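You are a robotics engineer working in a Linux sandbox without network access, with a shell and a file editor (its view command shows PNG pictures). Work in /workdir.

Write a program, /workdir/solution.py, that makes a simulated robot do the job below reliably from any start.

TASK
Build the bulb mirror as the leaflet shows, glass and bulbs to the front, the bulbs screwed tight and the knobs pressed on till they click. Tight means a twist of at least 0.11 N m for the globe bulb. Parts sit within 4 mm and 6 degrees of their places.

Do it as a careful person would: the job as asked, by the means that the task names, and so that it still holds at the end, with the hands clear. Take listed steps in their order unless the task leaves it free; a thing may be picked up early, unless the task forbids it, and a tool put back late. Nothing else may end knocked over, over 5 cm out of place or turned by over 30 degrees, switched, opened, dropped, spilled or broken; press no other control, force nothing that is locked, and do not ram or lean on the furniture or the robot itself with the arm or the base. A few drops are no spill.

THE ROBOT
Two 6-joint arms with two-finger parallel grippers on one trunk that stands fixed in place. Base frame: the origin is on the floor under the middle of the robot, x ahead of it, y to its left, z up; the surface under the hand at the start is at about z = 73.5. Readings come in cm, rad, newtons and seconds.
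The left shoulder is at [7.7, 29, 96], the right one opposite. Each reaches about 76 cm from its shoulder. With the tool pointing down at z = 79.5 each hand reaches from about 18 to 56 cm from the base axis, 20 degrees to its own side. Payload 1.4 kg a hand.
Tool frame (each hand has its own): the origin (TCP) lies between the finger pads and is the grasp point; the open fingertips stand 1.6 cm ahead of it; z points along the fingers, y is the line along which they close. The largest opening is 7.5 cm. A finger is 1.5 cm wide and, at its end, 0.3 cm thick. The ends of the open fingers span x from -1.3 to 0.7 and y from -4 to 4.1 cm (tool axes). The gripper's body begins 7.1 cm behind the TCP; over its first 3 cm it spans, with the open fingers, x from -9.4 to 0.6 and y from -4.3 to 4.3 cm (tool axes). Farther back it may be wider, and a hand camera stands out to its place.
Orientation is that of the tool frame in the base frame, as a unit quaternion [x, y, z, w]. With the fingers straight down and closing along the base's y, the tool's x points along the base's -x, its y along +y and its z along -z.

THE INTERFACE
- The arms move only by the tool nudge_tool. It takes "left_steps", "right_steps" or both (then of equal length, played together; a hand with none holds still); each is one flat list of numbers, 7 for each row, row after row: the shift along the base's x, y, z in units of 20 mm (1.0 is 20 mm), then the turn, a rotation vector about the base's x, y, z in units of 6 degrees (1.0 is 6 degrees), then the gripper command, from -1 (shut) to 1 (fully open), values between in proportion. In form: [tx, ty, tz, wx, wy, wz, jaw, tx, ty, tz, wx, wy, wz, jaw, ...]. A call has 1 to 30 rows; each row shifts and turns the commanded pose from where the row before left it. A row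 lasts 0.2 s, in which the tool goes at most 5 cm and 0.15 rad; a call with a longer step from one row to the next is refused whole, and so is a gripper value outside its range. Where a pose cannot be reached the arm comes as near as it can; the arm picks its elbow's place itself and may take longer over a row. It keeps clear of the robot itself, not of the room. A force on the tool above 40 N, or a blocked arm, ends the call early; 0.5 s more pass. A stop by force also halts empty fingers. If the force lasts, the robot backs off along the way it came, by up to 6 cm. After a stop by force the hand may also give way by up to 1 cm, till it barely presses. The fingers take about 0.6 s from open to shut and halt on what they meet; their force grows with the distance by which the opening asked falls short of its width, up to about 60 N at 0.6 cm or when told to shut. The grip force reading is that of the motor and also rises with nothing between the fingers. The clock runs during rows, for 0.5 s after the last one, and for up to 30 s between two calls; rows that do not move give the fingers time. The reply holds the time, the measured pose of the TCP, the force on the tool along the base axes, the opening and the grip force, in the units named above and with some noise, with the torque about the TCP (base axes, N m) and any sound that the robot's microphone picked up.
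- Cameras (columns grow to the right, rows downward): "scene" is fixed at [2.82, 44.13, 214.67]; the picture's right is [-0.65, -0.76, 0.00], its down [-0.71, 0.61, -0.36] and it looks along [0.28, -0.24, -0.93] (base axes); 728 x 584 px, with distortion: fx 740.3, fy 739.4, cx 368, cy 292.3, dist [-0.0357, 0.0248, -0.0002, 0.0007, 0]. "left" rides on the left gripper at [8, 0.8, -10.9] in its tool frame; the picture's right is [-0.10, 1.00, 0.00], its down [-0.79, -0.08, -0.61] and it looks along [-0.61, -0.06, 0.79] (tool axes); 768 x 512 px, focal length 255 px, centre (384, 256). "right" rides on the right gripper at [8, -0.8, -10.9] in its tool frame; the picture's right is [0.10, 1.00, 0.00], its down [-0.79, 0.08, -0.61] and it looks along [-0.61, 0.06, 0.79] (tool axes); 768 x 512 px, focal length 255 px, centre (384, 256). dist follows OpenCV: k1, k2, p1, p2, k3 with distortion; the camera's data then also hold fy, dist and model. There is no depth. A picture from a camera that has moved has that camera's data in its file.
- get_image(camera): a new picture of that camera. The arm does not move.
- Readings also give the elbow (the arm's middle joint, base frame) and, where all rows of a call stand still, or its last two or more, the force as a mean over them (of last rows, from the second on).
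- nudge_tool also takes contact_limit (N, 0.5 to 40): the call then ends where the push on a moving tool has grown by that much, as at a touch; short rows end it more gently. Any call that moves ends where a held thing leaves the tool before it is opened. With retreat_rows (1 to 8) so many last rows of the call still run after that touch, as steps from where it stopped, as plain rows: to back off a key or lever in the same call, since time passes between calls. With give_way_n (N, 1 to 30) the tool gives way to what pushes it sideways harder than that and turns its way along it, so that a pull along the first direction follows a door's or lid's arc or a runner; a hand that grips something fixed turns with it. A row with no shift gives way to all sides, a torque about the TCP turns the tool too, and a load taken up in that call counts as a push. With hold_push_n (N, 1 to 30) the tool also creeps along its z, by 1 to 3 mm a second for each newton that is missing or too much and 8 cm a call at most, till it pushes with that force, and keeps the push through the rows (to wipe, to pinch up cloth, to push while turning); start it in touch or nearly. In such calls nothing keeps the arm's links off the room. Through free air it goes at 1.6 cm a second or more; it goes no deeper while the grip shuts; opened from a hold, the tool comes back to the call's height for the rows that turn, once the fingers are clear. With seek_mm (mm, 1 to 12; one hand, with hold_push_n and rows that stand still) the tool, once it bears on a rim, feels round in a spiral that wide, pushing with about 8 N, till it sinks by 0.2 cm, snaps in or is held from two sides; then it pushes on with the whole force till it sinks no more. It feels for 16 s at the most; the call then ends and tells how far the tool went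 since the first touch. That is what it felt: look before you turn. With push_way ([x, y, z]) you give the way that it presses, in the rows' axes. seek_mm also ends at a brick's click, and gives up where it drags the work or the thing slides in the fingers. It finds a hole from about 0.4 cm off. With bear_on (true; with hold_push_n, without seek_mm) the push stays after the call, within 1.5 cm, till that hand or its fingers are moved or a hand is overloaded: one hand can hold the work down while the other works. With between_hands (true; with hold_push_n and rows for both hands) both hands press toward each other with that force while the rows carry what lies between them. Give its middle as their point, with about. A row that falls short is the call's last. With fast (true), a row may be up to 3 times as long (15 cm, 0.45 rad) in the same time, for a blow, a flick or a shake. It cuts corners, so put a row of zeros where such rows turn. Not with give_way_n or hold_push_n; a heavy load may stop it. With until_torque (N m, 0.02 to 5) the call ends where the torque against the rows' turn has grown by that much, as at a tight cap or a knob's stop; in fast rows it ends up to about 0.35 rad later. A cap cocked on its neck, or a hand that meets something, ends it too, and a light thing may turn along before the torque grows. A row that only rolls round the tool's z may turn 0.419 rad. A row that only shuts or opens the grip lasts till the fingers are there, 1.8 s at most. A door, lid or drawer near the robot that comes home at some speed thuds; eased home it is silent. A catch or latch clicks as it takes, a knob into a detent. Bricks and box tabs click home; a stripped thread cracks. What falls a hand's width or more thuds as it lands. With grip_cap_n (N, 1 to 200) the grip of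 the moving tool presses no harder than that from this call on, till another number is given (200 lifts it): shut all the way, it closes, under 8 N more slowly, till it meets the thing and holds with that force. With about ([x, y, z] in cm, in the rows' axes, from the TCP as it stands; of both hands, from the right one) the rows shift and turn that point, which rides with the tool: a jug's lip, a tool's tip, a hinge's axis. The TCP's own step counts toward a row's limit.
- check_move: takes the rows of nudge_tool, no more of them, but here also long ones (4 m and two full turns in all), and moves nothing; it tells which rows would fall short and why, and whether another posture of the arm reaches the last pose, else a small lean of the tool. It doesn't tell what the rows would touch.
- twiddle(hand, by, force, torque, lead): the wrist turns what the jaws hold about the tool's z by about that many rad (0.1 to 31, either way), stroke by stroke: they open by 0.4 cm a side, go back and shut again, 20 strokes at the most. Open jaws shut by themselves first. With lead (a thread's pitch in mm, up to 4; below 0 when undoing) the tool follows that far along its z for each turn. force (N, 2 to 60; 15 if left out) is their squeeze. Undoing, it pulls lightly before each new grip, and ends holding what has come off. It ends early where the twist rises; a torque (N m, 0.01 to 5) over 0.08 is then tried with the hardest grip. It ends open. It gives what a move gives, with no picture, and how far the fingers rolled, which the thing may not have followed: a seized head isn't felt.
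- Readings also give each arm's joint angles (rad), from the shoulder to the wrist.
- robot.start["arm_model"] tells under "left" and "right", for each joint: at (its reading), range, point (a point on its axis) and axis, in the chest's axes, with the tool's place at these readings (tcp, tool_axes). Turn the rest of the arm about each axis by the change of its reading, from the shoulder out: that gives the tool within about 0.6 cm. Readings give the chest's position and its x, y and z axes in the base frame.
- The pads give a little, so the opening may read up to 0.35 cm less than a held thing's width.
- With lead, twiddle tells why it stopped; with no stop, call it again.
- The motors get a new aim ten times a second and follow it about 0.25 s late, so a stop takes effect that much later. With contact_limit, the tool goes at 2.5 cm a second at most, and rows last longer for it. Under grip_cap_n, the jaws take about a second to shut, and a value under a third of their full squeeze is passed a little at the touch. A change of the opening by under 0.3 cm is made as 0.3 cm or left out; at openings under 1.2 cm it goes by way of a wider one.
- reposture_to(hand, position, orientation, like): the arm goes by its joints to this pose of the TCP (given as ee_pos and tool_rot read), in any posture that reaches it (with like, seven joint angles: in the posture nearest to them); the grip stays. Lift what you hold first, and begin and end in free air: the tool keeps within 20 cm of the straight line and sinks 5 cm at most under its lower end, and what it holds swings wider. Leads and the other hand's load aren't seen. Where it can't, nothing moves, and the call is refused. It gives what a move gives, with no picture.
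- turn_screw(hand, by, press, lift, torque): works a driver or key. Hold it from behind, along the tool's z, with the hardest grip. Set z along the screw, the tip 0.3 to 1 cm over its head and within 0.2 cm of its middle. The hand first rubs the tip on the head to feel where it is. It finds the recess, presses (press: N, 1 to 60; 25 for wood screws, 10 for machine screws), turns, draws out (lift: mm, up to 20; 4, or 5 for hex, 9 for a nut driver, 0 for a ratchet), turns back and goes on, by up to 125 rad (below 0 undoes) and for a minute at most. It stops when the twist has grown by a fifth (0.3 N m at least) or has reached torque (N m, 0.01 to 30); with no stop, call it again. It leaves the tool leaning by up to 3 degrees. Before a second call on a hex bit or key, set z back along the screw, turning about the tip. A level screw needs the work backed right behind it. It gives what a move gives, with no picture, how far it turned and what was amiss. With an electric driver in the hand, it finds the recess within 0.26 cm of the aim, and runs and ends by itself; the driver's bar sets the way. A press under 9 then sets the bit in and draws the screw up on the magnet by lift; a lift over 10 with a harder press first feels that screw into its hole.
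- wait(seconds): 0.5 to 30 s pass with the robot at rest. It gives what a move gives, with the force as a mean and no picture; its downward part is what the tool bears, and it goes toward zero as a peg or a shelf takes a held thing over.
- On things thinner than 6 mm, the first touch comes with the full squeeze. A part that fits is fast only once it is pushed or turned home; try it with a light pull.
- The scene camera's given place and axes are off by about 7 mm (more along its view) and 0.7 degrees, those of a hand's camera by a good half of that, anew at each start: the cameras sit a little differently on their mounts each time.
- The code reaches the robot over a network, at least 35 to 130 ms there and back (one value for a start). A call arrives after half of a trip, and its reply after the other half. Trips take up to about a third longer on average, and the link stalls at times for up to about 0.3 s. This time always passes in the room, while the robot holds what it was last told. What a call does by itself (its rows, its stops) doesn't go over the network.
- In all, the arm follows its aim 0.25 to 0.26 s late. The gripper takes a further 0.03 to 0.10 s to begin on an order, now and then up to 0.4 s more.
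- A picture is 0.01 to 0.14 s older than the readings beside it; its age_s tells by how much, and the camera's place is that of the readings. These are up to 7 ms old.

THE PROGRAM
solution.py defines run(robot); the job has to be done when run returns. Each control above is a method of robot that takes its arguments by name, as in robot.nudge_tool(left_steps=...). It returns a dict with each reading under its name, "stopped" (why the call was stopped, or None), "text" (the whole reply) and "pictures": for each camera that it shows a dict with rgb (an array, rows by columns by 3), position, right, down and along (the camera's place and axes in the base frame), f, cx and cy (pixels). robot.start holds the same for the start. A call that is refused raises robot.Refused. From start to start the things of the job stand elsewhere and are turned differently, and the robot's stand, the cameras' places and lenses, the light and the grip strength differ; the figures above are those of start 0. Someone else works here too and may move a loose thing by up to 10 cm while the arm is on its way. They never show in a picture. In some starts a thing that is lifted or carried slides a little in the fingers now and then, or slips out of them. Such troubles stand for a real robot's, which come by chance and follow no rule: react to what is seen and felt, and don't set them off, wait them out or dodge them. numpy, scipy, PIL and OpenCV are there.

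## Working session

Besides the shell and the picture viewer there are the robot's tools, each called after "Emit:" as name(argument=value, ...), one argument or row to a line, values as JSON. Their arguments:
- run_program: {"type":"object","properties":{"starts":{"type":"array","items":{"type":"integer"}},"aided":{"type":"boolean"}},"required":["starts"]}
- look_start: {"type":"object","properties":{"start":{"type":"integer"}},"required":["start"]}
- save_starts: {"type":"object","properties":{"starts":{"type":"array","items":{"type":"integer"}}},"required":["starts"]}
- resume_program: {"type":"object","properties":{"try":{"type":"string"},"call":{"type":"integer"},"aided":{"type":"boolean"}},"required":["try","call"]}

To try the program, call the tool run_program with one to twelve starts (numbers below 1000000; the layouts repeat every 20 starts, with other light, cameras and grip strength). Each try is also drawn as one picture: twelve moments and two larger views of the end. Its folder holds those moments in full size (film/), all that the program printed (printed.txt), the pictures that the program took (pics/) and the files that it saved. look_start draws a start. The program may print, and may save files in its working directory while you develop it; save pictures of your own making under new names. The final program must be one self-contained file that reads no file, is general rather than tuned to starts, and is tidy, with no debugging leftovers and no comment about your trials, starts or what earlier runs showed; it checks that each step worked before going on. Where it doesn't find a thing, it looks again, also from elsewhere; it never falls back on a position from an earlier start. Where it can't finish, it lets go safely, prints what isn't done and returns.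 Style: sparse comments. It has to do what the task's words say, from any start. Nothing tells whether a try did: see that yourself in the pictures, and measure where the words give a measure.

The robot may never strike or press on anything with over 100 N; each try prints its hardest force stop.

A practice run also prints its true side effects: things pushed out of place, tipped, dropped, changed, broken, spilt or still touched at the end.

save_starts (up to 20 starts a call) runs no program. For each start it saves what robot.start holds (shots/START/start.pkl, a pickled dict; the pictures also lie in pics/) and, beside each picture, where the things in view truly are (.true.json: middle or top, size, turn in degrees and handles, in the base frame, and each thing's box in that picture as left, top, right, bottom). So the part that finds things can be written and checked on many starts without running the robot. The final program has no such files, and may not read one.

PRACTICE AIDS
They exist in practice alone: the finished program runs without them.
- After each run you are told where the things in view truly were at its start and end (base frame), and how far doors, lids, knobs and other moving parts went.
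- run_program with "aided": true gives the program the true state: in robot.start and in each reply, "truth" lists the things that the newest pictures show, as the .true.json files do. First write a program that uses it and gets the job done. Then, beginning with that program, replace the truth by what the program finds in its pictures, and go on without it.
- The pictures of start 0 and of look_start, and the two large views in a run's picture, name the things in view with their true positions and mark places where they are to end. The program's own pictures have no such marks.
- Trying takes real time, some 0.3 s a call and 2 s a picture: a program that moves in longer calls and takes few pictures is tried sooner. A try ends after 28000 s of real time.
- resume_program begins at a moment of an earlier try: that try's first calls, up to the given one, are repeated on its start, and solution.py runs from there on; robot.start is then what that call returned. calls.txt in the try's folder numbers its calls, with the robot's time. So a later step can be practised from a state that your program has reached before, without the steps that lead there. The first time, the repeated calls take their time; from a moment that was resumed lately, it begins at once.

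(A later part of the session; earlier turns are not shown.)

```bash
cd /workdir; cat src/c_see.py
```

```text
# ---------------------------------------------------------------- pictures

FOCAL, CENTRE = 254.8, np.array([383.5, 255.5])


def nominal_mount(side):
    along = unit([-0.609, -0.06 * side, 0.791])
    right = unit([-0.0975 * side, 0.995, 0])
    right = unit(right - along * (along @ right))
    return frame(np.array([right, np.cross(along, right), along]).T, (8.02, 0.8 * side, -10.96))


def project(camera, points):
    local = (points - camera[:3, 3]) @ camera[:3, :3]
    return local[..., :2] / np.maximum(local[..., 2:], 0.5) * FOCAL + CENTRE, local[..., 2]


def sample(image, uv):
    count = uv.size // 2
    flat = np.zeros((count // 1000 + 1) * 2000, np.float32)
    flat[:uv.size] = uv.ravel()
    out = cv2.remap(image, flat.reshape(-1, 1000, 2), None, cv2.INTER_LINEAR, borderMode=cv2.BORDER_REPLICATE)
    return out.reshape((-1,) + image.shape[2:])[:count].reshape(uv.shape[:-1] + image.shape[2:])


def hand_mask(mount, gap):
    mask = np.zeros((512, 768), np.uint8)
    tip = [(0.7, 0, 1.6), (0.7, 0.3, 1.6), (-1.3, 0, 1.6), (0.7, 0.67, -1.4), (0.7, 0, -1.4), (-3.2, 0, -1.4)]
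    root = tip[3:] + [(0.7, 2.4, -5.1), (0.7, 2.5, -7.3), (0.7, 0, -7.3), (-8, 0, -6)]
    body = [(0.9, 4.5, -6.5), (0.9, 4.5, -10), (-2, 3, -16), (0.9, -4.5, -6.5), (0.9, -4.5, -10), (-2, -3, -16)]
    hulls = [(np.array(part) + Y * gap / 2) * (1, sign, 1) for part in (tip, root) for sign in (-1, 1)]
    for hull in hulls + [np.array(body)]:
        cv2.fillConvexPoly(mask, cv2.convexHull(project(mount, hull)[0].astype(np.int32)), 255)
    mask = cv2.dilate(mask, np.ones((7, 7)))
    mask[:3] = mask[-3:] = mask[:, :3] = mask[:, -3:] = 255
    return mask


def blocked(eye, points, boxes, pad):
    """Which points lie behind one of the boxes (rows: rotation, centre, half size, rounding)."""
    R, centre, half, rounding = boxes[:, :9].reshape(-1, 3, 3), boxes[:, 9:12], boxes[:, 12:15], boxes[:, 15]
    length = norm(points - eye)
    ray = unit(points - eye) @ R + 1e-9
    start = (eye - centre)[:, None] @ R
    reach = (half + (rounding + pad)[:, None])[:, None]
    a, b = (-reach - start) / ray, (reach - start) / ray
    enter, leave = np.minimum(a, b).max(2), np.maximum(a, b).min(2)
    nearest = start - ray * (ray * start).sum(2, keepdims=True)
    inside = norm(nearest) < (norm(half) + rounding + pad)[:, None]
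    deep = np.where(half.any(1)[:, None], enter, -(ray * start).sum(2) - 0.5 * rounding[:, None])
    return (inside & (enter < leave) & (leave > 0) & (deep < length - np.maximum(0.1, 4 * pad)[:, None])).any(0)


class View:
    """One picture of a hand camera."""

    def __init__(self, arm, rgb):
        self.arm, self.rgb, self.camera, self.matches = arm, rgb, None, {}
        self.image = cv2.GaussianBlur(np.sqrt(rgb.astype(np.float32) + 8) * 16, (0, 0), 0.6)
        self.mask = hand_mask(arm.mount, arm.gap)
        self.fields, self.tints = {}, None

    def tint(self, index):
        """How white, how warm or how dark each pixel is, whatever the light."""
        if self.tints is None:
            r, g, b = cv2.split(np.log(cv2.GaussianBlur(self.rgb.astype(np.float32), (0, 0), 0.9) + 12))
            self.tints = np.min([r, g, b], 0), (r + g) / 2 - b, cv2.dilate(-np.max([r, g, b], 0), np.ones((3, 3)))
        return self.tints[index]

    def field(self, blur):
        """Edge strength and doubled edge angle, as a vector for each pixel."""
        if not self.fields:
            grey = self.image.mean(2, keepdims=True)
            image = grey + 2 * (self.image - grey)
            gx, gy = (cv2.Sobel(image, -1, *d) / 8 for d in ((1, 0), (0, 1)))
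            v = np.stack([(gx * gx - gy * gy).mean(2), 2 * (gx * gy).mean(2)], 2)
            self.fields[0] = v / (norm(v) + 30)[..., None]
        if blur not in self.fields:
            self.fields[blur] = cv2.GaussianBlur(self.fields[0], (0, 0), blur)
        return self.fields[blur]

    def peaks(self, uv, normal, reach):
        """Offsets and strengths of the image's edges along the normals."""
        s = np.arange(-reach - 1, reach + 1.01, 0.5)
        along = normal[:, ::-1] * (-1, 1)
        spots = uv[:, None, None] + s[:, None, None] * normal[:, None, None]
        profile = sample(self.image, spots + np.arange(-1.5, 2)[:, None] * along[:, None, None]).mean(2)
        step = profile[:, 2:] - profile[:, :-2]
        grey = step.mean(2)
        size = np.sqrt(grey ** 2 + 4 * ((step - grey[..., None]) ** 2).mean(2))
        a, b, c = size[:, :-2], size[:, 1:-1], size[:, 2:]
        strength = b * ((b >= a) & (b > c))
        offset = s[2:-2] + np.clip(0.25 * (a - c) / np.minimum(a - 2 * b + c, -1e-6), -0.3, 0.3)
        best = np.argsort(-strength, 1)[:, :4]
        strength = np.take_along_axis(strength, best, 1)
        return np.take_along_axis(offset, best, 1), strength ** 2 / (strength ** 2 + 30)


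class Outline:
    """The edges of a shape as a camera, given in the shape's frame, should see them."""

    def __init__(self, rows, camera):
        P = rows[:, :3]
        self.uv, depth = project(camera, P)
        self.normal = unit((np.cross(P - camera[:3, 3], rows[:, 3:6]) @ camera[:3, :3])[:, :2])
        slope = (self.uv - CENTRE) / FOCAL
        pull = (camera[:3, :2].T - slope[:, :, None] * camera[:3, 2]) * (FOCAL / depth)[:, None, None]
        self.flow = np.concatenate([pull, np.cross(P[:, None], pull)], 2)
        self.J = (self.normal[:, :, None] * self.flow).sum(1)
        pixels = norm(project(camera, P + rows[:, 3:6] * rows[:, 7:8])[0] - self.uv)
        group = rows[:, 8].astype(int)
        # Points of one edge share their errors, so an edge counts as few measurements.
        length = np.bincount(group, pixels)[group] + 1e-9
        self.count = rows[:, 6] * pixels / length * 3 * length / (length + 25)
        self.weight = rows[:, 6] * pixels / np.sqrt(1 + length / 40)
        self.noise = 0.4 ** 2 + (0.02 * FOCAL / depth) ** 2


def coarse_guesses(view, outline, root, rng):
    """Twists, in units of the prior's root, that put the outline on edges of the picture."""
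    pick = rng.choice(len(outline.uv), 90, p=outline.weight / outline.weight.sum())
    flow, (nx, ny) = outline.flow[pick] @ root, outline.normal[pick].T
    doubled = np.stack([nx * nx - ny * ny, 2 * nx * ny], 1)
    scale = np.sqrt((flow ** 2).sum(1).mean(0))
    wide = norm(scale) > 10
    guesses = rng.normal(size=(8000 if wide else 2500, 6)) * 1.25
    for blur, keep in ((6.0, 120), (4.0, 80)) * int(wide) + ((3.0, 60), (2.0, 40), (1.2, 40)):
        spots = outline.uv[pick] + (flow @ guesses.T).transpose(2, 0, 1)
        score = (sample(view.field(blur), spots) * doubled).sum(2).mean(1)
        best = guesses[np.argsort(-score * np.exp(-0.012 * (guesses ** 2).sum(1)))[:keep]]
        guesses = np.repeat(best, 25, 0) + rng.normal(size=(keep * 25, 6)) * np.minimum(0.6 * blur / scale, 0.5)
    chosen = []
    for guess in best:
        if all(norm((guess - other) * scale) > 4 for other in chosen):
            chosen.append(guess)
    return chosen[:4]


def refine(view, rows, camera, root, guess, widths):
    """Fits the edges from one guess; gives the score, the twist and the picture's information on it."""
    for width in widths:
        outline = Outline(rows, inv(exp6(root @ guess)) @ camera)
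        offset, strength = view.peaks(outline.uv, outline.normal, np.ceil(2.2 * width))
        J, start, index = outline.J @ root, guess, np.arange(len(rows))
        for sigma in width * np.array([1, 0.85, 0.7, 0.6]):
            fit = strength * np.exp(-0.5 * ((offset - (J @ (guess - start))[:, None]) / sigma) ** 2)
            best = fit.argmax(1)
            trust, target = fit[index, best], offset[index, best] + J @ start
            w = trust * outline.count / outline.noise
            guess = np.linalg.solve(J.T @ (J * w[:, None]) + np.eye(6), J.T @ (w * target))
    evidence = outline.J.T @ (w * target)
    score = trust @ outline.weight / outline.weight.sum()
    return score, guess, outline.J.T @ (outline.J * w[:, None]), evidence


# ---------------------------------------------------------------- what is known

class Thing:
    """A part or tray, placed in the frame of a hand, of another thing or of the robot's base."""

    def __init__(self, kind, shape=None):
        self.kind, self.shape = kind, shape or SHAPES[kind]
        self.parent, self.local, self.origin, self.slot, self.known = None, EYE, EYE, None, False

    def pose(self):
        return self.local if self.parent is None else self.parent.pose() @ self.local

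    def jacobian(self, size):
        H = np.zeros((6, size)) if self.parent is None else self.parent.jacobian(size)
        H[:, self.slot] += adjoint(self.pose())
        return H

    def correct(self, d):
        self.local = self.local @ exp6(d)

    def boxes(self, T=None):
        T, solids = self.pose() if T is None else T, self.shape.solids
        return np.c_[np.tile(T[:3, :3].ravel(), (len(solids), 1)), apply(T, solids[:, :3]), solids[:, 3:]]


class Belief:
    """One Kalman filter over the errors of both arms and the poses of all things."""

    def __init__(self):
        self.P, self.arms, self.things = np.zeros((0, 0)), [], []
        self.rng = np.random.default_rng(1)

    def enrol(self, member, sigma):
        size = len(self.P)
        member.slot = slice(size, size + len(sigma))
        self.P = np.pad(self.P, (0, len(sigma)))
        self.P[member.slot, member.slot] = np.diag(np.square(sigma))

    def add(self, kind, shape=None):
        thing = Thing(kind, shape)
        self.enrol(thing, np.zeros(6))
        self.things.append(thing)
        return thing

    def put(self, thing, parent, local, sigma, about=None):
        """Forgets where the thing was; sigma is in the axes of about, a frame of the parent."""
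        thing.parent, thing.local, thing.known = parent, local, True
        self.P[thing.slot] = self.P[:, thing.slot] = 0
        self.loosen(thing, sigma, about)

    def loosen(self, thing, sigma, about=None):
        A = adjoint(inv(thing.local) @ (move(thing.local[:3, 3]) if about is None else about)) * sigma
        self.P[thing.slot, thing.slot] += A @ A.T

    def loosen_together(self, things, sigma, about):
        """Allows for things with one parent having moved as one."""
        A = np.zeros((len(self.P), 6))
        for thing in things:
            A[thing.slot] = adjoint(inv(thing.local) @ about) * sigma
        self.P += A @ A.T

    def soften(self, share):
        """Takes back some certainty about the arms and about what lies on the table."""
        for arm in self.arms:
            self.P[arm.slot, arm.slot] += np.diag((share * arm.sigma) ** 2)
        for thing in self.things:
            if thing.known and thing.parent is None:
                self.loosen(thing, share * spread((2, 2, 0.2), (0.5, 0.5, 4)))

    def adopt(self, thing, parent):
        """From now on a thing moves with what it lies on."""
        thing.parent, thing.local = parent, inv(parent.pose()) @ thing.pose()
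        A = adjoint(inv(thing.local))
        self.P[thing.slot] -= A @ self.P[parent.slot]
        self.P[:, thing.slot] -= self.P[:, parent.slot] @ A.T

    def respin(self, thing, twin):
        """Swaps a thing's pose for one that looks the same."""
        A = adjoint(inv(twin))
        thing.local = thing.local @ twin
        self.P[thing.slot] = A @ self.P[thing.slot]
        self.P[:, thing.slot] = self.P[:, thing.slot] @ A.T

    def doubt(self, thing, other, point):
        """Covariance of a point of a thing against another thing or a hand."""
        H = thing.jacobian(len(self.P)) - other.jacobian(len(self.P))
        H = H[:3] + np.cross(H[3:].T, point).T
        return H @ self.P @ H.T

    def relative(self, thing, arm):
        """How the state moves the thing against the arm's camera, in the thing's frame."""
        size = len(self.P)
        return adjoint(inv(thing.pose())) @ (thing.jacobian(size) - arm.camera_jacobian(size))

    def update(self, H, information, evidence):
        PH = self.P @ H.T
        gain = PH @ np.linalg.inv(np.eye(len(H)) + information @ H @ PH)
        step = gain @ evidence
        self.P -= gain @ information @ PH.T
        self.P = (self.P + self.P.T) / 2
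        for member in self.arms + self.things:
            member.correct(step[member.slot])

    def visible(self, view, thing):
        arm, T = view.arm, thing.pose()
        camera = arm.camera()
        eye = camera[:3, 3]
        rows = thing.shape.edges(apply(inv(T), eye))
        points = apply(T, rows[:, :3])
        uv, depth = project(camera, points)
        keep = (depth > 2) & (depth < 70) & (abs(uv - CENTRE) < CENTRE - 3).all(1)
        if thing.kind == 'fingers':
            return rows[keep]
        keep &= (sample(view.mask, uv) == 0) & (points[:, 2] > TABLE + TRAY_FLOOR + 0.25)
        if keep.any():
            parts = [(t.boxes(), -0.12 if t is thing else -0.08 if t.parent is thing or t is thing.parent else 0.08)
                     for t in self.things if t.known]
            parts += [(other.blinds(), 0.15) for other in self.arms if other is not arm]
            pad = np.concatenate([np.full(len(boxes), pad) for boxes, pad in parts])
            keep[keep] = ~blocked(eye, points[keep], np.vstack([boxes for boxes, _ in parts]), pad)
        return rows[keep]

    def match(self, view, thing, below=np.inf):
        """Best fit of a thing, or of its lower part, in a picture; None where too little of it is in view."""
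        rows = self.visible(view, thing)
        rows = rows[rows[:, 2] < below]
        if len(rows) < 10:
            return None
        camera = inv(thing.pose()) @ view.arm.camera()
        outline = Outline(rows, camera)
        if outline.weight.sum() < 18:
            return None
        H = self.relative(thing, view.arm)
        S = H @ self.P @ H.T + np.diag(spread(0.003, 0.01) ** 2)
        L = np.linalg.cholesky(S)
        flow = outline.flow.reshape(-1, 6) @ L
        root = L @ np.linalg.eigh(flow.T @ flow)[1]
        doubt = np.sqrt((flow ** 2).sum(1).mean())
        guesses = [np.zeros(6)] + (coarse_guesses(view, outline, root, self.rng) if doubt > 1.3 else [])
        fits = [refine(view, rows, camera, root, guess, (2.6, 1.6)) for guess in guesses]
        score, guess, information, evidence = max(fits, key=lambda f: f[0] * np.exp(-0.008 * f[1] @ f[1]))
        return Match(score, norm(guess), doubt, outline.weight.sum(), root @ guess, (H, information, evidence))

    def distinctness(self, view, thing):
        """How many times its doubt a thing lies from the nearest of its kind."""
        place = thing.pose()[:3, 3]
        doubt = np.linalg.inv(self.doubt(thing, view.arm, place) + 0.01 * np.eye(3))
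        gaps = [t.pose()[:3, 3] - place for t in self.things if t.known and t.kind == thing.kind and t is not thing]
        return np.sqrt(min([gap @ doubt @ gap for gap in gaps], default=999))

    def state(self):
        return self.P.copy(), [dict(vars(member)) for member in self.arms + self.things]

    def revert(self, state):
        self.P = state[0]
        for member, values in zip(self.arms + self.things, state[1]):
            vars(member).update(values)

    def absorb(self, view, things):
        """Corrects the belief by each thing's match in turn, the clear ones first."""
        matches = {}
        for strict in (True, False):
            for thing in things:
                found = matches.get(thing)
                if (not found.good and found.doubt > 4) if found else self.distinctness(view, thing) > 4.5 + 3 * strict:
                    found = self.match(view, thing)
                    if found:
                        found.good &= not strict or found.doubt < 4 or found.score > 0.6 and found.size > 60
                        matches[thing] = found
                    if found and found.good:
                        self.update(*found.measurement)
        return matches

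    def observe(self, view, things=None):
        """Corrects the belief by a picture; where one odd match spoils others, it starts over with that one last."""
        eye, before = view.arm.camera()[:3, 3], self.state()
        things = [t for t in things or self.things if t.known and norm(t.pose()[:3, 3] - eye) < 65]
        things.sort(key=lambda t: np.trace(self.doubt(t, view.arm, t.pose()[:3, 3]))
                    + 0.05 / (1 + len(t.shape.probes)) + (t.kind == 'pane'))
        matches = self.absorb(view, things)
        odd = [t for t, found in matches.items() if found.good and found.surprise > 2.2]
        if odd and any(found.score < 0.3 and found.size > 40 for found in matches.values()):
            after = self.state()
            self.revert(before)
            others = self.absorb(view, sorted(things, key=lambda t: t in odd))
            if sum(m.score * m.size for m in others.values()) > sum(m.score * m.size for m in matches.values()):
                matches = others
            else:
                self.revert(after)
        view.camera = view.arm.camera()
        return matches


class Match:
    def __init__(self, score, surprise, doubt, size, twist, measurement):
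        self.score, self.surprise, self.doubt, self.size = score, surprise, doubt, size
        self.twist, self.measurement = twist, measurement
        self.good = score > 0.4 + min(doubt, 20) / 150 and surprise < 5.5
```

```bash
cd /workdir; cat src/j_fit.py; cat src/f_find.py
```

```text
# ---------------------------------------------------------------- fitting parts

ROCKING = 1.3


def stroke_of(ease):
    """The turn of a bulb at which its strokes begin and their span in degrees, off the joints' limits if possible."""
    for least, enough in ((1.45, 9), (1.2, 7), (0, 0)):
        length, end = longest_run(ease > least)
        if length >= enough:
            return end - max(length - 11, 0) // 2, 15 * min(length - 1, 10)


class Fitter(Hands):
    """Puts held parts into their seats."""

    def jostle(self, tipped=0.0):
        """Allows for the mirror having shifted a little under the hand, and for its frame rocking by some degrees."""
        parts, lean = [t for t in self.mirror() if t is not self.base], spread(0, (tipped, 0, 0))
        self.belief.loosen(self.base, spread((0.08, 0.08, 0), (0, 0, 0.4)))
        self.belief.loosen(self.base, lean / 4, self.base.local @ move(0, 6, 0))
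        self.belief.loosen_together([t for t in parts if t.kind != 'knob'], lean, move(0, POCKET_Y, 2))
        for thing in parts:
            self.belief.loosen(thing, spread((0.02, 0.02, 0.01), 0.1))

    def orient(self, arm, seat, thing):
        """Picks the best of the alike ways for a held part to sit; gives the degrees that a bulb can then be turned."""
        ease = self.rate_seat(arm, seat, grasp=inv(thing.local))[:, 0]
        if ease.max() < 0:
            ease = self.rate_seat(arm, seat)[:, norm((seat.how.grasps - inv(thing.local)).reshape(-1, 16)).argmin()]
        start, span = stroke_of(ease) if thing.kind == 'bulb' else (ease.argmax(), 0)
        if ease.max() < 0 or thing.kind == 'bulb' and span < 45:
            raise NoPlan(f'the {thing.kind} cannot be fitted as it is held')
        self.belief.respin(thing, inv(seat.how.twins[start]))
        return span

    def cap_seen(self, bulb):
        """Whether the newest picture shows the neck and cap of a bulb where they are believed to be."""
        found = self.belief.match(self.view, bulb, -1.7)
        self.note('cap', found and round(found.score, 2), found and round(found.surprise, 1), bulb.local[:3, 2] / DEG)
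        return bool(found and found.score > 0.38 and found.surprise < 3)

    def show(self, arm, bulb):
        """Rolls a bulb before the other hand's camera, to see how it leans in the fingers."""
        viewer, rng, count = self.other(arm), self.belief.rng, 700
        poses = tool(rng.uniform((26, -10, 92), (42, 14, 108), (count, 3)), -arm.side * rng.uniform(10, 70, count),
                     rng.uniform(20, 80, count), rng.uniform(-180, 180, count))
        q = arm.solve(poses[:, None] @ bulb.local @ rz([-55, 0, 55]) @ inv(bulb.local))
        q = q[joint_room(q).min(1) > 10]
        free = self.clearance(arm, q, self.obstacles(arm, other_arm=False), load=(bulb, bulb.local))
        q = q[free.reshape(-1, 3).min(1) > 3.5]
        for rolls in q[np.argsort(abs(q[:, 0] - arm.q).max(1) + rng.normal(0, 0.15, len(q)))[:4]]:
            self.travel(arm, arm.pose(rolls[0]))
            T = bulb.pose()
            if not self.watch(viewer, around(T, 2, (-5, -2.5)), rolls, (11, 17), lambda u: -4 * abs(u @ T[:3, 2] + 0.15)):
                continue
            self.belief.loosen(bulb, spread(0.06, (8, 8, 8)), EYE)
            shown = []
            for roll in rolls:
                if shown:
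                    self.go(arm, roll)
                shown.append(self.spot(viewer, bulb) and self.cap_seen(bulb))
            if shown[-1] and sum(shown) > 1:
                return
        raise Failed('the cap of a bulb cannot be seen')

    def line_up(self, arm, seat, thing):
        """Holds a part just clear of its seat and squares it up in the pictures of both hands; gives the onlooker."""
        how, viewer = seat.how, self.other(arm)
        host = seat.hosts[0].thing if seat.hosts else self.base
        slipped = spread((0.06, 0.01, 0.06), (0.2, 1, 0.2))

        def at(height):
            return self.seat_pose(seat) @ move(0, 0, how.stroke + height)

        self.travel(arm, at(2.0) @ inv(thing.local))
        self.belief.loosen(thing, slipped, EYE)
        self.spot(arm, thing)
        seen = self.mirror_seen()
        sweep = arm.solve(at(np.linspace(-how.stroke, 2, 4)) @ inv(thing.local))
        sweep = [*sweep, arm.solve(at(-how.stroke) @ inv(thing.local) @ move(0, 0, -4))]
        if thing.kind == 'bulb':
            sweep += list(arm.solve(at(0) @ rz(-np.arange(30, 151, 30)) @ inv(thing.local)))
        sweep = [q for q in sweep if joint_room(q) > 0]
        keys = how.keys if thing.kind in ('pane', 'rail') else how.keys.mean(0)[None]
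        self.carry_to(arm, thing, at(1.2))
        for key in keys[np.argsort(-norm(apply(at(0), keys) - viewer.shoulder[:3, 3]))]:
            R = at(0)[:3, :3]
            doubt = R.T @ self.belief.doubt(thing, host, apply(at(0), key)) @ R
            weak = R[:, :2] @ np.linalg.eigh(doubt[:2, :2])[1][:, 1]
            slope = 0.5 if thing.kind in ('post', 'pane') else 0.15
            points = around(at(0) @ move(key), 1.5 if thing.kind == 'bulb' else 2.2, (0.2, 1.6))
            watching = self.watch(viewer, points, sweep, rate=lambda u: -2.5 * abs(u @ R[:, 2] - slope) - 1.5 * abs(u @ weak))
            if watching:
                self.spot(viewer, thing)
                seen = self.mirror_seen() or seen
            self.note('seen', arm, thing, self.seat_pose(seat))
        if not seen:
            raise Lost(self.base)
        if not watching:
            self.make_way(viewer, sweep)
            self.travel(arm, at(2.0) @ inv(thing.local))
        self.carry_to(arm, thing, at(0.7))
        self.look(arm)
        if watching:
            self.spot(viewer, thing)
        for _ in range(4):
            self.carry_to(arm, thing, at(0.3))
            self.note('near', arm, thing, self.seat_pose(seat))
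            if self.miss(thing, self.seat_pose(seat))[0] < (0.13 if thing.kind in SMALL else 0.1):
                break
        return viewer if watching else arm

    def swing(self, arm, hub, degrees, feed=0.0, **options):
        """Turns the hand about a hub's z, following the thread; gives the degrees made."""
        arm.anchor()
        before, a = arm.pose(), np.linspace(0, degrees, int(abs(degrees) / 2) + 2)[1:]
        advance = move(0, 0, a / 360 * PITCH - feed * np.minimum(abs(a) / 15, 1))
        self.trace(arm, hub @ rz(a) @ advance @ inv(hub) @ before, **options)
        return abs(difference(arm.pose(), before)[3:] @ hub[:3, 2]) / DEG

    def hub(self, seat, bulb):
        return frame(self.seat_pose(seat)[:3, :3], bulb.pose()[:3, 3])

    def set_back(self, seat):
        """How far the play of the posts in the base has let a socket go back."""
        return np.mean([post.thing.local[1, 2] for post in self.seats[:2]]) * (seat.local[2, 3] - 1.5)

    def look_again(self, arm, viewer):
        self.jostle(ROCKING)
        for eye in dict.fromkeys((arm, viewer)):
            self.look(eye)

    def plumb(self, arm, seat):
        """Stands the frame upright by the bulb in the hand."""
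        if abs(shift := self.set_back(seat)) > 0.2:
            self.step(arm, move(-self.base.pose()[:3, 1] * shift) @ arm.pose())
            self.note('plumb', round(shift, 2))
            undo = move(0, POCKET_Y, 1.5) @ rx(shift / (seat.local[2, 3] - 1.5) / DEG) @ move(0, -POCKET_Y, -1.5)
            for thing in self.mirror():
                if thing.kind not in ('base', 'knob'):
                    thing.local = undo @ thing.local

    def feed(self, arm, bulb, goal, floor):
        """Moves a bulb into its socket until it resists; gives the heights and pushes on the way."""
        rest, felt = arm.force, []
        arm.brace()
        for _ in range(12):
            height = self.miss(bulb, goal)[1]
            moved = self.carry_to(arm, bulb, goal @ move(0, 0, max(height - 0.35, floor - 0.1)))
            felt.append((self.miss(bulb, goal)[1], (arm.force - rest) @ goal[:3, 2]))
            self.note('press', arm, bulb, goal, felt[-1][1])
            if not moved or felt[-1][0] < floor or felt[-1][1] > 2.8:
                break
        return felt

    def start_thread(self, arm, seat, bulb, viewer, span):
        """Feeds a bulb up to the thread and gives it a first stroke; gives its degrees and whether all went well."""
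        start = TURNS * PITCH
        felt = self.feed(arm, bulb, self.seat_pose(seat), start - 0.5 + min(self.set_back(seat), 0))
        if felt[-1][0] > start + 0.22 or sum(height > start + 0.22 and push > 2.2 for height, push in felt) > 1:
            self.relax(arm)
            return 0, False
        hub = self.hub(seat, bulb)
        angle = self.swing(arm, hub, -span, speed=2.5, until_torque=0.3)
        self.note('first', arm, bulb, self.seat_pose(seat), angle)
        if angle < 40:
            return angle, False
        arm.anchor()
        self.line(arm, move(hub[:3, 2] * np.clip(arm.force @ hub[:3, 2] / 12, 0, 0.35)) @ arm.pose())
        self.belief.loosen(bulb, spread((0.08, 0.02, 0.08), (2.5, 2.5, 0)), bulb.local)
        self.look_again(arm, viewer)
        self.note('started', arm, bulb, self.seat_pose(seat))
        aside, height = self.miss(bulb, self.seat_pose(seat))
        return angle, aside < 0.6 and height < start + 0.25

    def unscrew(self, arm, seat, bulb, degrees):
        """Turns a bulb back and tells whether it then comes out under a light pull."""
        hub = self.hub(seat, bulb)
        self.swing(arm, hub, degrees + 10, speed=2.5)
        arm.anchor()
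        start = arm.pose()
        self.line(arm, move(hub[:3, 2] * 1.4) @ start, 0.5, rest=2)
        self.note('pulled', arm.force @ hub[:3, :3])
        if arm.force @ hub[:3, 2] > -4.5:
            return True
        self.line(arm, start, 0.5)
        self.swing(arm, hub, -degrees - 10, speed=2.5, until_torque=0.3)
        return False

    def has_caught(self, arm, seat, bulb, viewer):
        """Whether a bulb that has just been let go stays straight."""
        self.jostle(ROCKING)
        self.belief.loosen(bulb, spread((0, 0, 0.15), (5, 5, 0)), bulb.local @ PIVOT)
        seen = [self.sighted(self.look(eye), bulb) for eye in dict.fromkeys((arm, viewer))]
        sag = norm(apply(inv(self.seat_pose(seat)), bulb.pose()[:3, 3])[:2])
        self.note('released', arm, bulb, self.seat_pose(seat), sag * 10)
        return any(seen) and sag < 0.3

    def screw_in(self, arm, seat, bulb, viewer, span):
        """Starts a bulb in its thread and tightens it; gives False, holding it, if it never caught."""
        angle, started = self.start_thread(arm, seat, bulb, viewer, span)
        if not started and (not angle or self.unscrew(arm, seat, bulb, angle)):
            return False
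        self.plumb(arm, seat)
        grasp, seat.turned = frame(inv(bulb.local)[:3, :3], np.zeros(3)), angle
        for sure in (False, True):
            self.fix(seat, bulb, (TURNS - angle / 360) * PITCH)
            self.grip(arm, 2 * BULB_RADIUS + 1.0)
            if sure or self.has_caught(arm, seat, bulb, viewer):
                break
            self.step(arm, frame(arm.pose()[:3, :3], bulb.pose()[:3, 3]))
            self.clasp(arm, bulb, 2 * BULB_RADIUS)
            seat.thing = None
            if self.unscrew(arm, seat, bulb, angle):
                return False
        self.tighten(arm, seat, viewer, grasp, span)
        return True

    def swing_back(self, arm, seat, grasp, careful):
        """Rolls the open fingers back round a bulb, up to a stroke's start; gives the degrees that they fall short."""
        bulb, hub = seat.thing, self.hub(seat, seat.thing)
        now = heading((inv(hub) @ arm.pose() @ inv(grasp))[:3, 0])
        angles = np.linspace(now, 0, int(abs(now) / 2) + 3)[1:]
        free = joint_room(arm.solve(hub @ rz(angles) @ grasp)) > 1.5
        angles = angles[free.argmax():][:max(leading(free[free.argmax():]), 1)]
        arm.anchor()
        self.trace(arm, hub @ rz(angles) @ grasp, 3.6)
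        if careful or norm(arm.force) > 4:
            self.sighted(self.look(arm), bulb, [(bulb, spread(0.15, 0.2))])
        goal = self.hub(seat, bulb) @ rz(angles[-1]) @ grasp
        if norm(difference(goal, arm.pose())[:3]) > 0.17:
            self.step(arm, goal)
        return -angles[-1]

    def tighten(self, arm, seat, viewer, grasp, span):
        """Turns a bulb, from open fingers, until its twist has stopped several strokes running."""
        bulb, stops = seat.thing, 0
        for stroke in range(26):
            reach = span - self.swing_back(arm, seat, grasp, stroke < 2)
            if reach < 25:
                raise NoPlan('the hand has no room to turn a bulb')
            squeeze = GRIP['bulb'] + (12 if seat.turned > 270 * TURNS else 0)
            if abs(self.grip(arm, 0, grip_cap_n=squeeze) - 2 * BULB_RADIUS) > 0.6:
                raise Lost(bulb)
            hub, feed = self.hub(seat, bulb), 0.2 * (stroke == 0 or seat.turned > 420 * TURNS)
            angle = self.swing(arm, hub, -reach, feed, speed=1.5 if stops else 3.2, until_torque=0.2 + 0.04 * stops)
            self.note('stroke', stroke, round(angle), round(seat.turned + angle), not self.reply['stopped'], arm.force @ hub[:3, :3], arm.gap)
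            bulb.local = bulb.local @ move(0, 0, -min(angle, max(360 * TURNS - seat.turned, 0)) / 360 * PITCH)
            seat.turned += angle
            stops = 0 if not self.reply['stopped'] else stops + 1 if angle < 45 else 1
            if stops >= (2 if seat.turned > 320 * TURNS else 4):
                self.look_again(arm, viewer)
                return self.plumb(arm, seat)
            self.grip(arm, 2 * BULB_RADIUS + 1.0)
        self.flaws.append('a bulb does not get tight')

    def resume(self, seat):
        """Takes hold of a bulb again that was left part of the way in, and tightens it."""
        options = [(arm, grasp, *stroke_of(ease)) for arm in self.free_arms()
                   for grasp, ease in zip(seat.how.grasps, self.rate_seat(arm, seat).T)]
        arm, grasp, start, span = max(options, key=lambda option: option[3] - 90 * abs(option[1][0, 2]))
        if span < 45:
            return False
        bulb, grasp = seat.thing, seat.how.twins[start] @ grasp
        self.close_in(arm, bulb, inv(bulb.pose()) @ self.hub(seat, bulb) @ grasp, 2 * BULB_RADIUS + 1.2)
        self.tighten(arm, seat, arm, grasp, span)
        self.leave(arm, seat, arm)
        return True

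    def fix(self, seat, thing, height=0.0):
        home = inv(self.base.pose()) @ self.seat_pose(seat) @ move(0, 0, height)
        self.belief.put(thing, self.base, home, spread((0.04, 0.04, 0.15), (0.6, 0.6, 0.5)), home)
        seat.thing = thing

    def insert(self, arm, seat, thing, viewer, span):
        """Slides or screws a lined-up part home; tells whether it got there."""
        if thing.kind == 'bulb':
            return self.screw_in(arm, seat, thing, viewer, span)
        self.press(arm, thing, self.seat_pose(seat))
        self.relax(arm)
        if thing.kind == 'knob':
            home = self.heard('snap', 'click')
        else:
            self.belief.loosen(thing, spread((0.15, 0.02, 0.15), (0.6, 2, 0.6)), EYE)
            self.jostle()
            self.spot(viewer, thing)
            home = self.miss(thing, self.seat_pose(seat))[1] < 0.4
        self.note('pressed', arm, thing, self.seat_pose(seat))
        if home:
            self.fix(seat, thing)
        return home

    def withdraw(self, arm, seat, thing):
        goal = self.seat_pose(seat)
        arm.anchor()
        self.line(arm, move(goal[:3, 2] * (seat.how.stroke + 2 - self.miss(thing, goal)[1])) @ arm.pose(), 0.8)
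        self.belief.loosen(thing, spread((0.1, 0.02, 0.1), (1, 3, 1)), EYE)
        self.jostle(ROCKING * (thing.kind == 'bulb'))
        self.spot(arm, thing)

    def fit(self, arm, seat, thing):
        """Puts a held part into its seat."""
        for _ in range(4):
            if thing.kind == 'bulb':
                self.show(arm, thing)
            span = self.orient(arm, seat, thing)
            viewer = self.line_up(arm, seat, thing)
            self.note('lined up')
            if self.insert(arm, seat, thing, viewer, span):
                break
            self.withdraw(arm, seat, thing)
        else:
            raise Failed(f'the {thing.kind} does not go in')
        self.leave(arm, seat, viewer)

    def leave(self, arm, seat, viewer):
        """Lets go of a fitted part and sees that it stays."""
        thing, seat.done = seat.thing, True
        self.let_go(arm, arm.gap + 0.1 + 0.2 * (thing.kind == 'bulb'))
        self.jostle(ROCKING * (thing.kind == 'bulb'))
        if not any(self.in_seat(self.look(eye), seat) for eye in dict.fromkeys((arm, viewer))):
            raise Lost(thing)
        self.note('left', arm, thing, self.base.pose() @ seat.local, 10 * self.set_back(seat) if thing.kind == 'bulb' else 0)

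    def in_seat(self, view, seat):
        thing = seat.thing
        seen = self.sighted(view, thing, [(thing, spread((0.1, 0.1, 0.5), 1), thing.local)])
        aside, height = self.miss(thing, self.seat_pose(seat))
        return seen and aside < 0.45 and height < (0.9 if thing.kind == 'bulb' else 0.45)


# ---------------------------------------------------------------- finding things

WHITE, WARM, DARK = range(3)
CONTRAST = (0.06, 0.08, 0.3)
CELL = 0.3


def border(tint, height, half_x, half_y, reach, centre=(0, 0)):
    """Four rows of spots inside a rectangle that have more of a tint than their partners outside."""
    sides = []
    for out, half, other in ((X, half_x, half_y), (Y, half_y, half_x), (-X, half_x, half_y), (-Y, half_y, half_x)):
        spots = centre + out[:2] * half + out[1::-1] * np.linspace(-0.7, 0.7, int(min(other + 1, 7)))[:, None] * other
        sides.append((tint, height, spots - out[:2] * reach, spots + out[:2] * reach))
    return sides


def blob(tint, height, inner, outer):
    out = rz(np.arange(0, 360, 30))[:, :2, 0]
    return [(tint, height, part * inner, part * outer) for part in np.split(out, 2)]


def dots(tint, height, centres, offsets):
    """Spots that have more of a tint than the places at the offsets from them."""
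    centres, offsets = np.array(centres, float), np.array(offsets, float)
    return [(tint, height, np.repeat(centres, len(offsets), 0), (centres[:, None] + offsets).reshape(-1, 2))]


def around(T, radius, heights):
    angle, z = grid(np.arange(8) * np.pi / 4, heights)
    return apply(T, np.c_[radius * np.cos(angle), radius * np.sin(angle), z])


def swapped(sides):
    return [(tint, height, outer, inner) for tint, height, inner, outer in sides]


class Pattern:
    """How a thing looks from above, the ways in which it can lie there, and the scores that prove it."""

    def __init__(self, sides, yaws, rests, least, fit, shades=(-9, 9)):
        self.sides, self.yaws, self.rests = sides, yaws, np.array(rests)
        self.least, self.fit, self.shades = least, fit, shades

    def proves(self, view, pose, fit):
        """Whether the edges fit, and a small part is as much darker than its surroundings as it should be."""
        body, floor = around(pose, 1.05, (0.3, 1.0, 1.7)), around(move(pose[:3, 3]), 2.8, [0.5])
        body, floor = (sample(view.tint(DARK), project(view.arm.camera(), points)[0]) for points in (body, floor))
        return fit > self.fit and self.shades[0] < np.percentile(body, 72) - np.median(floor) < self.shades[1]

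    def scan(self, view, low, high, strictness=1):
        """The best places of the pattern between two corners of the table, as rows of score, x, y and yaw."""
        camera, margin = view.arm.camera(), int(max(norm(np.vstack(s[2:])).max() for s in self.sides) / CELL) + 2
        x, y = (np.arange(a - margin * CELL, b + margin * CELL, CELL) for a, b in zip(low, high))
        maps = {}
        for tint, height in {side[:2] for side in self.sides}:
            uv, depth = project(camera, np.stack(np.broadcast_arrays(x[:, None], y, TABLE + height), 2))
            hidden = (depth < 2) | (depth > 70) | (sample(view.mask, uv) > 0)
            maps[tint, height] = np.where(hidden, np.float32('nan'), sample(view.tint(tint), uv) / CONTRAST[tint])
        rows, columns = len(x) - 2 * margin, len(y) - 2 * margin
        best, best_yaw = np.full((rows, columns), -1, np.float32), np.zeros((rows, columns))
        for yaw in self.yaws:
            means = []
            for tint, height, *spots in self.sides:
                total, seen = 0, maps[tint, height]
                for (i, j), (k, m) in np.rint(np.stack(spots, 1) @ rz(yaw)[:2, :2].T / CELL).astype(int) + margin:
                    step = seen[i:i + rows, j:j + columns] - seen[k:k + rows, m:m + columns]
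                    total = total + cv2.patchNaNs(step / (abs(step) + 1), 0.1)
                means.append(total / len(spots[0]))
            score = 0.7 * np.mean(means, 0) + 0.3 * np.min(means, 0)
            best_yaw[score > best] = yaw
            best = np.maximum(best, score)
        best = cv2.GaussianBlur(best, (0, 0), 1)
        i, j = np.nonzero((best == cv2.dilate(best, np.ones((7, 7)))) & (best > strictness * self.least))
        places = np.c_[best[i, j], x[i + margin], y[j + margin], best_yaw[i, j]]
        return places[np.argsort(-places[:, 0])]


def patterns():
    half_turn, full_turn, facing = np.arange(0, 180, 3), np.arange(0, 360, 4), np.arange(-132, -47, 3)
    rim = swapped(border(WARM, 1.2, 13, 16, 1.1))
    card = border(WARM, 1.85, 9.9, 6.25, 0.8, (0, -1.75)) + border(WARM, 2.6, 11.2, 1.7, 0.8, (0, 11.5))[::2]
    nests = dots(WHITE, 5.0, np.array(NESTS)[:, :2, 3], [(-3.3, 0), (3.3, 0)])
    rail = border(WHITE, 3.4, 12.3, 1.8, 0.6) + swapped(dots(WHITE, 4.3, [(-4, 0), (4, 0)], [(-2.8, 0), (2.8, 0)]))
    post = border(WHITE, 3.4, 1.8, 9.1, 0.6) + swapped(dots(WHITE, 4.3, [(0, -2.3), (0, 5.3)], [(0, -2.8), (0, 2.6)]))
    return {'bulb tray': [Pattern(rim[::2] + card + nests * 2, facing, [EYE], 0.36, 0.48)],
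            'base': [Pattern(border(WHITE, BASE_TOP, 14.5, 6, 0.9), half_turn, rz([0, 180]), 0.5, 0.72)],
            'frame tray': [Pattern(rim, facing, [EYE], 0.4, 0.72)],
            'rail': [Pattern(rail, half_turn, [move(0, 0, 1.5) @ rx(-90)], 0.53, 0.64)],
            'post': [Pattern(post, full_turn, [move(0, -9.1, 1.5) @ rx(-90)], 0.5, 0.63)],
            'knob': [Pattern(blob(DARK, 2.1, 1.1, 2.7), [0], [EYE], 0.25, 0.72, (0.62, 9))],
            'finial': [Pattern(blob(WARM, 2.4, 0.5, 2.2), [0], [EYE], 0.65, 0.49, (-9, 0.6))],
            'bulb': [Pattern(blob(WHITE, 5.0, 1.3, 3.0), [0], [move(0, 0, 4.58)], 0.5, 0.7)]}


PATTERNS = patterns()


def over(tray, points):
    return (abs(apply(inv(tray.pose()), points)[..., :2]) < (13, 16)).all(-1)


def centre_of(thing):
    return Z * {'post': 9, 'pane': 8, 'knob': 1, 'finial': 1.6}.get(thing.kind, 0)


class Finder(Rig):
    """Finds things of which the place isn't known."""

    def __init__(self, robot):
        super().__init__(robot)
        self.area = np.array([(15, -62), (72, 76)], float)
        self.bulb_tray, self.base, self.frame_tray = map(self.belief.add, ('bulb tray', 'base', 'frame tray'))
        self.trays = [self.bulb_tray, self.frame_tray]

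    def loose(self, *kinds):
        return [t for t in self.belief.things if t.known and t.parent in (None, *self.trays) and t.kind in kinds]

    def floor_at(self, points):
        """Height of the table, or of a tray's floor, under points."""
        return TABLE + TRAY_FLOOR * sum(over(tray, points) for tray in self.trays if tray.known)

    def load_trays(self):
        for thing, tray in itertools.product(self.loose(*HANDLING), self.trays):
            if thing.parent is None and over(tray, apply(thing.pose(), centre_of(thing))):
                self.belief.adopt(thing, tray)

    def suppose(self, view, thing, pose, centre):
        """Takes a thing to lie where the picture suggests; its place is tied to the camera's errors."""
        belief = self.belief
        belief.put(thing, None, pose, spread((8, 8, 0.06), (0.3, 0.3, 15)), move(centre))
        sight = unit(centre - view.arm.camera()[:3, 3])
        A = np.vstack([np.c_[np.eye(3) - np.outer(sight, sight), np.zeros((3, 3))] / 0.3, np.r_[0, 0, 0, sight] / 0.035])
        A = A @ adjoint(move(-centre) @ pose)
        belief.update(belief.relative(thing, view.arm), A.T @ A, np.zeros(6))

    def candidates(self, view, thing, low, high):
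        """Rows of merit, pose and centre of the ways in which a thing may lie in a picture."""
        belief, eye, options = self.belief, view.arm.camera()[:3, 3], []
        flat = thing.kind.endswith('tray')
        riders = [t for t in belief.things if t.known and t.parent is thing]
        others = [t for t in belief.things if t.known and t not in riders and not flat]
        tall = np.vstack([TRUNK] + [t.boxes()[5 * t.kind.endswith('tray'):] for t in others])
        P, parent, local = belief.P.copy(), thing.parent, thing.local
        for pattern in PATTERNS[thing.kind]:
            tried = 0
            for score, x, y, yaw in pattern.scan(view, low, high, 0.7 if riders else 1)[:50]:
                centre = np.array([x, y, TABLE + pattern.sides[0][1]])
                poses = move(x, y, TABLE if flat else self.floor_at(centre)) @ rz(yaw) @ pattern.rests
                poses = poses[room_for(poses, thing.shape.probes, tall) > -0.7]
                if riders:
                    poses = poses[(poses[:, :3, 0] @ local[:3, 0] > 0.5) & (norm(poses[:, :3, 3] - local[:3, 3]) < 16)]
                if thing is self.frame_tray and self.bulb_tray.known:
                    poses = poses[norm(poses[:, :3, 3] - self.bulb_tray.pose()[:3, 3]) > 24]
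                if tried == (8 if thing.kind in SMALL else 4) or not len(poses) or blocked(eye, centre[None], tall, np.zeros(len(tall)))[0]:
                    continue
                tried += 1
                for pose in poses:
                    self.suppose(view, thing, pose, centre)
                    found, *more = (belief.match(view, t) for t in [thing] + riders)
                    belief.P, thing.known = P.copy(), False
                    if not (found and found.good):
                        continue
                    matches = [m for m in [found, *more] if m]
                    fit = np.average([m.score for m in matches], weights=[m.size for m in matches])
                    shift = move(*(pose[:3, :3] @ found.twist[:3])[:2] * (thing.kind in SMALL), 0)
                    if (riders and fit > 0.5 or pattern.proves(view, shift @ pose, fit)) \
                            and room_for(shift @ pose, thing.shape.probes, tall) > -0.7:
                        options.append((score + fit, shift @ pose, apply(shift, centre)))
        thing.parent, thing.local = parent, local
        return options

    def find(self, view, thing, place=None):
        """Searches a picture for a thing, everywhere or close to a place."""
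        middle, reach = (view.arm.camera()[:2, 3], 45) if place is None else (place[:2], 4)
        low, high = np.maximum(self.area[0], middle - reach), np.minimum(self.area[1], middle + reach)
        options = self.candidates(view, thing, low, high) if (high - low > 1).all() else []
        if options:
            self.suppose(view, thing, *max(options, key=lambda option: option[0])[1:])
            for _ in range(2):
                view.matches.update(self.belief.observe(view, [thing]))
        return bool(options)
```

```bash
cd /workdir; ls runs | tail -45 | tr '\n' ' '; echo; grep -l "slipped" runs/02*/log.txt runs/02*/printed.txt 2>/dev/null; grep -h "slipped" runs/02*/printed.txt | cut -c1-160; cat dev/dbg.py | head -120
```

```text
016_start14 017_start14 018_start14 019_start14 020_start20 020_start21 020_start22 020_start23 020_start24 020_start25 020_start26 020_start27 020_start28 020_start29 021_start3 021_start5 021_start7 022_start5 023_start5 024_start5 025_start5 026_start32 026_start34 026_start38 026_start40 026_start41 026_start47 027_start43 027_start46 027_start52 027_start58 027_start61 027_start67 028_start60 028_start62 028_start63 028_start64 028_start65 028_start66 028_start67 028_start69 028_start70 028_start72 028_start73 028_start76 
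runs/028_start70/log.txt
runs/028_start72/log.txt
runs/022_start5/printed.txt
runs/026_start32/printed.txt
runs/027_start67/printed.txt
runs/028_start70/printed.txt
runs/028_start72/printed.txt
TROUBLE 101 Lost('the post has slipped from the fingers') send < follow < trace < line < pick < fetch < fill < <lambda>
TROUBLE 448 Lost('the knob has slipped from the fingers') send < follow < step < put_down < relay < fetch < fill < <lambda>
TROUBLE 170 Lost('the pane has slipped from the fingers') send < follow < trace < line < pick < fetch < fill < <lambda>
TROUBLE 538 Lost('the bulb has slipped from the fingers') send < follow < go < park < make_way < travel < show < fit < fill < <lambda>
TROUBLE 239 Lost('the rail has slipped from the fingers') send < follow < go < travel < line_up < fit < fill < <lambda>
import pickle,time,os
np.set_printoptions(precision=2,suppress=True,linewidth=200)
class Spy:
    """Counts calls and keeps the truth."""
    def __init__(s,robot):
        s.robot=robot; s.start=robot.start; s.Refused=robot.Refused; s.calls=0; s.pics=0; s.truth={}; s.note(robot.start); s.t0=time.time(); watchdog(s)
    def note(s,r):
        s.last=r.get('truth') or []
        for t in s.last: s.truth[(t['name'],round(t['centre'][0]),round(t['centre'][1]))]=t
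    def __getattr__(s,name):
        f=getattr(s.robot,name)
        def call(**k):
            r=f(**k); s.calls+=1; s.note(r)
            with open('log.pkl','ab') as o: pickle.dump((s.calls,name,k,{a:b for a,b in r.items() if a not in('pictures','truth')}),o)
            if name!='get_image':
                ex=[l for l in r['text'].split('\n') if l and not l.startswith(('time_s','left_','right_','chest','left joints','right joints','stops so far','hardest press','stopped in row'))]
                if ex or r['stopped']: print(f'   !{s.calls}',(r['stopped'] or '')[:90],' | '.join(ex)[:400])
            return r
        return call
def snap(rig,view,tag=''):
    s=rig.robot; s.pics+=1; b=rig.belief
    cv2.imwrite(f'p{s.calls:04d}.jpg',view.rgb[:,:,::-1],[1,97])
    P=b.P; b.P=None; blob=pickle.dumps((b,b.arms.index(view.arm),P.astype(np.float32) if os.environ.get('FULL') else None)); b.P=P
    open(f'p{s.calls:04d}.pkl','wb').write(blob)
def brief(m): return ' '.join(f"{t.kind[:2]}{x.score:.2f}/{x.surprise:.0f}/{x.doubt:.0f}" for t,x in m.items())
import sys,types,__main__
class Pk(pickle.Pickler):
    def reducer_override(s,o):
        if isinstance(o,type) and globals().get(o.__name__) is o and o.__module__==__name__: return (eval,('__import__("sys").DEVG["%s"]'%o.__name__,))
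        return NotImplemented
    def persistent_id(s,o):
        if isinstance(o,Shape):
            return next((k for k in SHAPES if SHAPES[k] is o),'knob')
        if isinstance(o,(Spy,View)): return 'none'
class Un(pickle.Unpickler):
    def persistent_load(s,k): return SHAPES.get(k)
sys.DEVG=globals()
def dump(o,f): Pk(open(f,'wb')).dump(o)
def load(f): return Un(open(f,'rb')).load()
def snap(rig,view):
    s=rig.robot; s.pics+=1; b=rig.belief
    cv2.imwrite(f'p{s.calls:04d}.jpg',view.rgb[:,:,::-1],[1,97])
    P=b.P; b.P=np.diag(P).copy(); dump((b,view.arm,s.last),f'p{s.calls:04d}.pkl'); b.P=P
def checkpoint(rig,tag=''):
    r=rig.reply; rig.reply=None; dump((rig,rig.robot.calls),f'c{rig.robot.calls:04d}.pkl'); rig.reply=r; print('checkpoint',tag,rig.robot.calls,'t',r['time_s'])
def restore(robot,run,call):
    rig,n=load(f'/workdir/runs/{run}/c{call:04d}.pkl'); rig.robot=Spy(robot); rig.robot.calls=n; rig.reply=robot.start; rig.sounds=[]
    for a in rig.belief.arms:
        off=norm(forward(a.side,a.q)[:3,3]-robot.start[a.name+'_ee_pos']); print('resume off',off); assert off<0.4
    return rig

def calls(run):
    f=open(__import__('glob').glob(f'/workdir/runs/{run}*')[0]+'/log.pkl','rb'); L=[]
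    while 1:
        try: L.append(pickle.load(f))
        except EOFError: return L
import faulthandler,threading
LIMIT=1500
def watchdog(spy):
    def loop():
        last,t=-1,time.time()
        while 1:
            time.sleep(5)
            if spy.calls!=last: last,t=spy.calls,time.time()
            if time.time()-t>300 or time.time()-spy.t0>LIMIT:
                print('WATCHDOG',spy.calls,flush=True); faulthandler.dump_traceback(open('hang.txt','w')); os._exit(3)
    threading.Thread(target=loop,daemon=True).start()
def at_picture(run,check,call,errors=True):
    """The rig of a checkpoint with the arms as they stood at a later picture."""
    run=__import__('glob').glob(f'/workdir/runs/{run}*')[0]
    s,n=load(f'{run}/c{check:04d}.pkl'); b,a,tr=load(f'{run}/p{call:04d}.pkl'); arm=s.belief.arms[b.arms.index(a)]
    for x,y in zip(s.belief.arms,b.arms):
        x.age(abs(x.q-y.q).max()); x.q,x.gap,x.way,x.cached=y.q,y.gap,y.way,None
    return s,View(arm,cv2.imread(f'{run}/p{call:04d}.jpg')[:,:,::-1].copy())
def rig_at(run,call):
    """The rig of the last checkpoint with the belief of the last picture up to a call."""
    import glob; run=glob.glob(f'/workdir/runs/{run}*')[0]
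    last=lambda k: max(n for n in (int(f[-8:-4]) for f in glob.glob(f'{run}/{k}[0-9]*.pkl')) if n<=call)
    s,n=load(f'{run}/c{last("c"):04d}.pkl'); b,a,tr=load(f'{run}/p{last("p"):04d}.pkl')
    old=s.belief.things+s.belief.arms; m=dict(zip(b.things+b.arms,old))
    for new,t in m.items():
        for k,v in new.__dict__.items():
            if k!='belief': t.__dict__[k]=m.get(v,v) if k=='parent' else v
    class R: calls=call
    s.robot=R; return s
```

```bash
cd /workdir; grep -n "stand\|shove\|truly\|guess\|TROUBLE\|drag\|seat " runs/028_start66/log.txt | cut -c1-170 | head -50; cat src/b_shape.py | sed -n 1,225p | grep -n "TRAY\|RIM\|def \|SMALL" 
```

```text
29:drag right 22 30
42:drag right 4 10
112:drag left 7 7
168:TROUBLE 218 NoPlan('there is no place for the mirror from which a pane can be fitted') choose_stand < relocate < fill < <lambda>
169:TROUBLE 219 NoPlan('there is no place for the mirror from which a pane can be fitted') choose_stand < relocate < fill < <lambda>
170:TROUBLE 219 NoPlan('there is no place for the mirror from which a pane can be fitted') choose_stand < relocate < fill < <lambda>
171:TROUBLE 219 NoPlan('there is no place for the mirror from which a pane can be fitted') choose_stand < relocate < fill < <lambda>
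172:TROUBLE 219 NoPlan('there is no place for the mirror from which a pane can be fitted') choose_stand < relocate < fill < <lambda>
173:TROUBLE 219 NoPlan('there is no place for the mirror from which a pane can be fitted') choose_stand < relocate < fill < <lambda>
174:TROUBLE 219 NoPlan('there is no place for the mirror from which a pane can be fitted') choose_stand < relocate < fill < <lambda>
175:drag left 7 7
8:    def __init__(self):
11:    def line(self, a, b, n1, n2=None, weight=1.0, trim=0.15):
20:    def ring(self, T, radius, n1=(0, 1), n2=None, weight=1.0, count=18):
29:    def cone(self, T, r0, h0, r1, h1, weight=1.0):
37:    def solid(self, low, high, rounding=0.0):
41:    def box(self, low, high, weight=1.0):
50:    def outline(self, T, half_x, half_y, weight=1.0, trim=0.3):
55:    def finish(self):
68:    def edges(self, eye):
102:TRAY_FLOOR = 0.4
108:def add_sockets(s, kind):
115:def base_shape():
124:def post_shape():
133:def rail_shape():
142:def pane_shape():
148:def bulb_shape():
158:def knob_shape():
167:def finial_shape():
177:def tray_shape(with_bulbs):
180:    s.solid((-13, -16, -1), (13, 16, TRAY_FLOOR))
190:def finger_shape(side, gap):
210:SMALL = ('finial', 'knob', 'bulb')
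213:def arm_spheres(gap):
```

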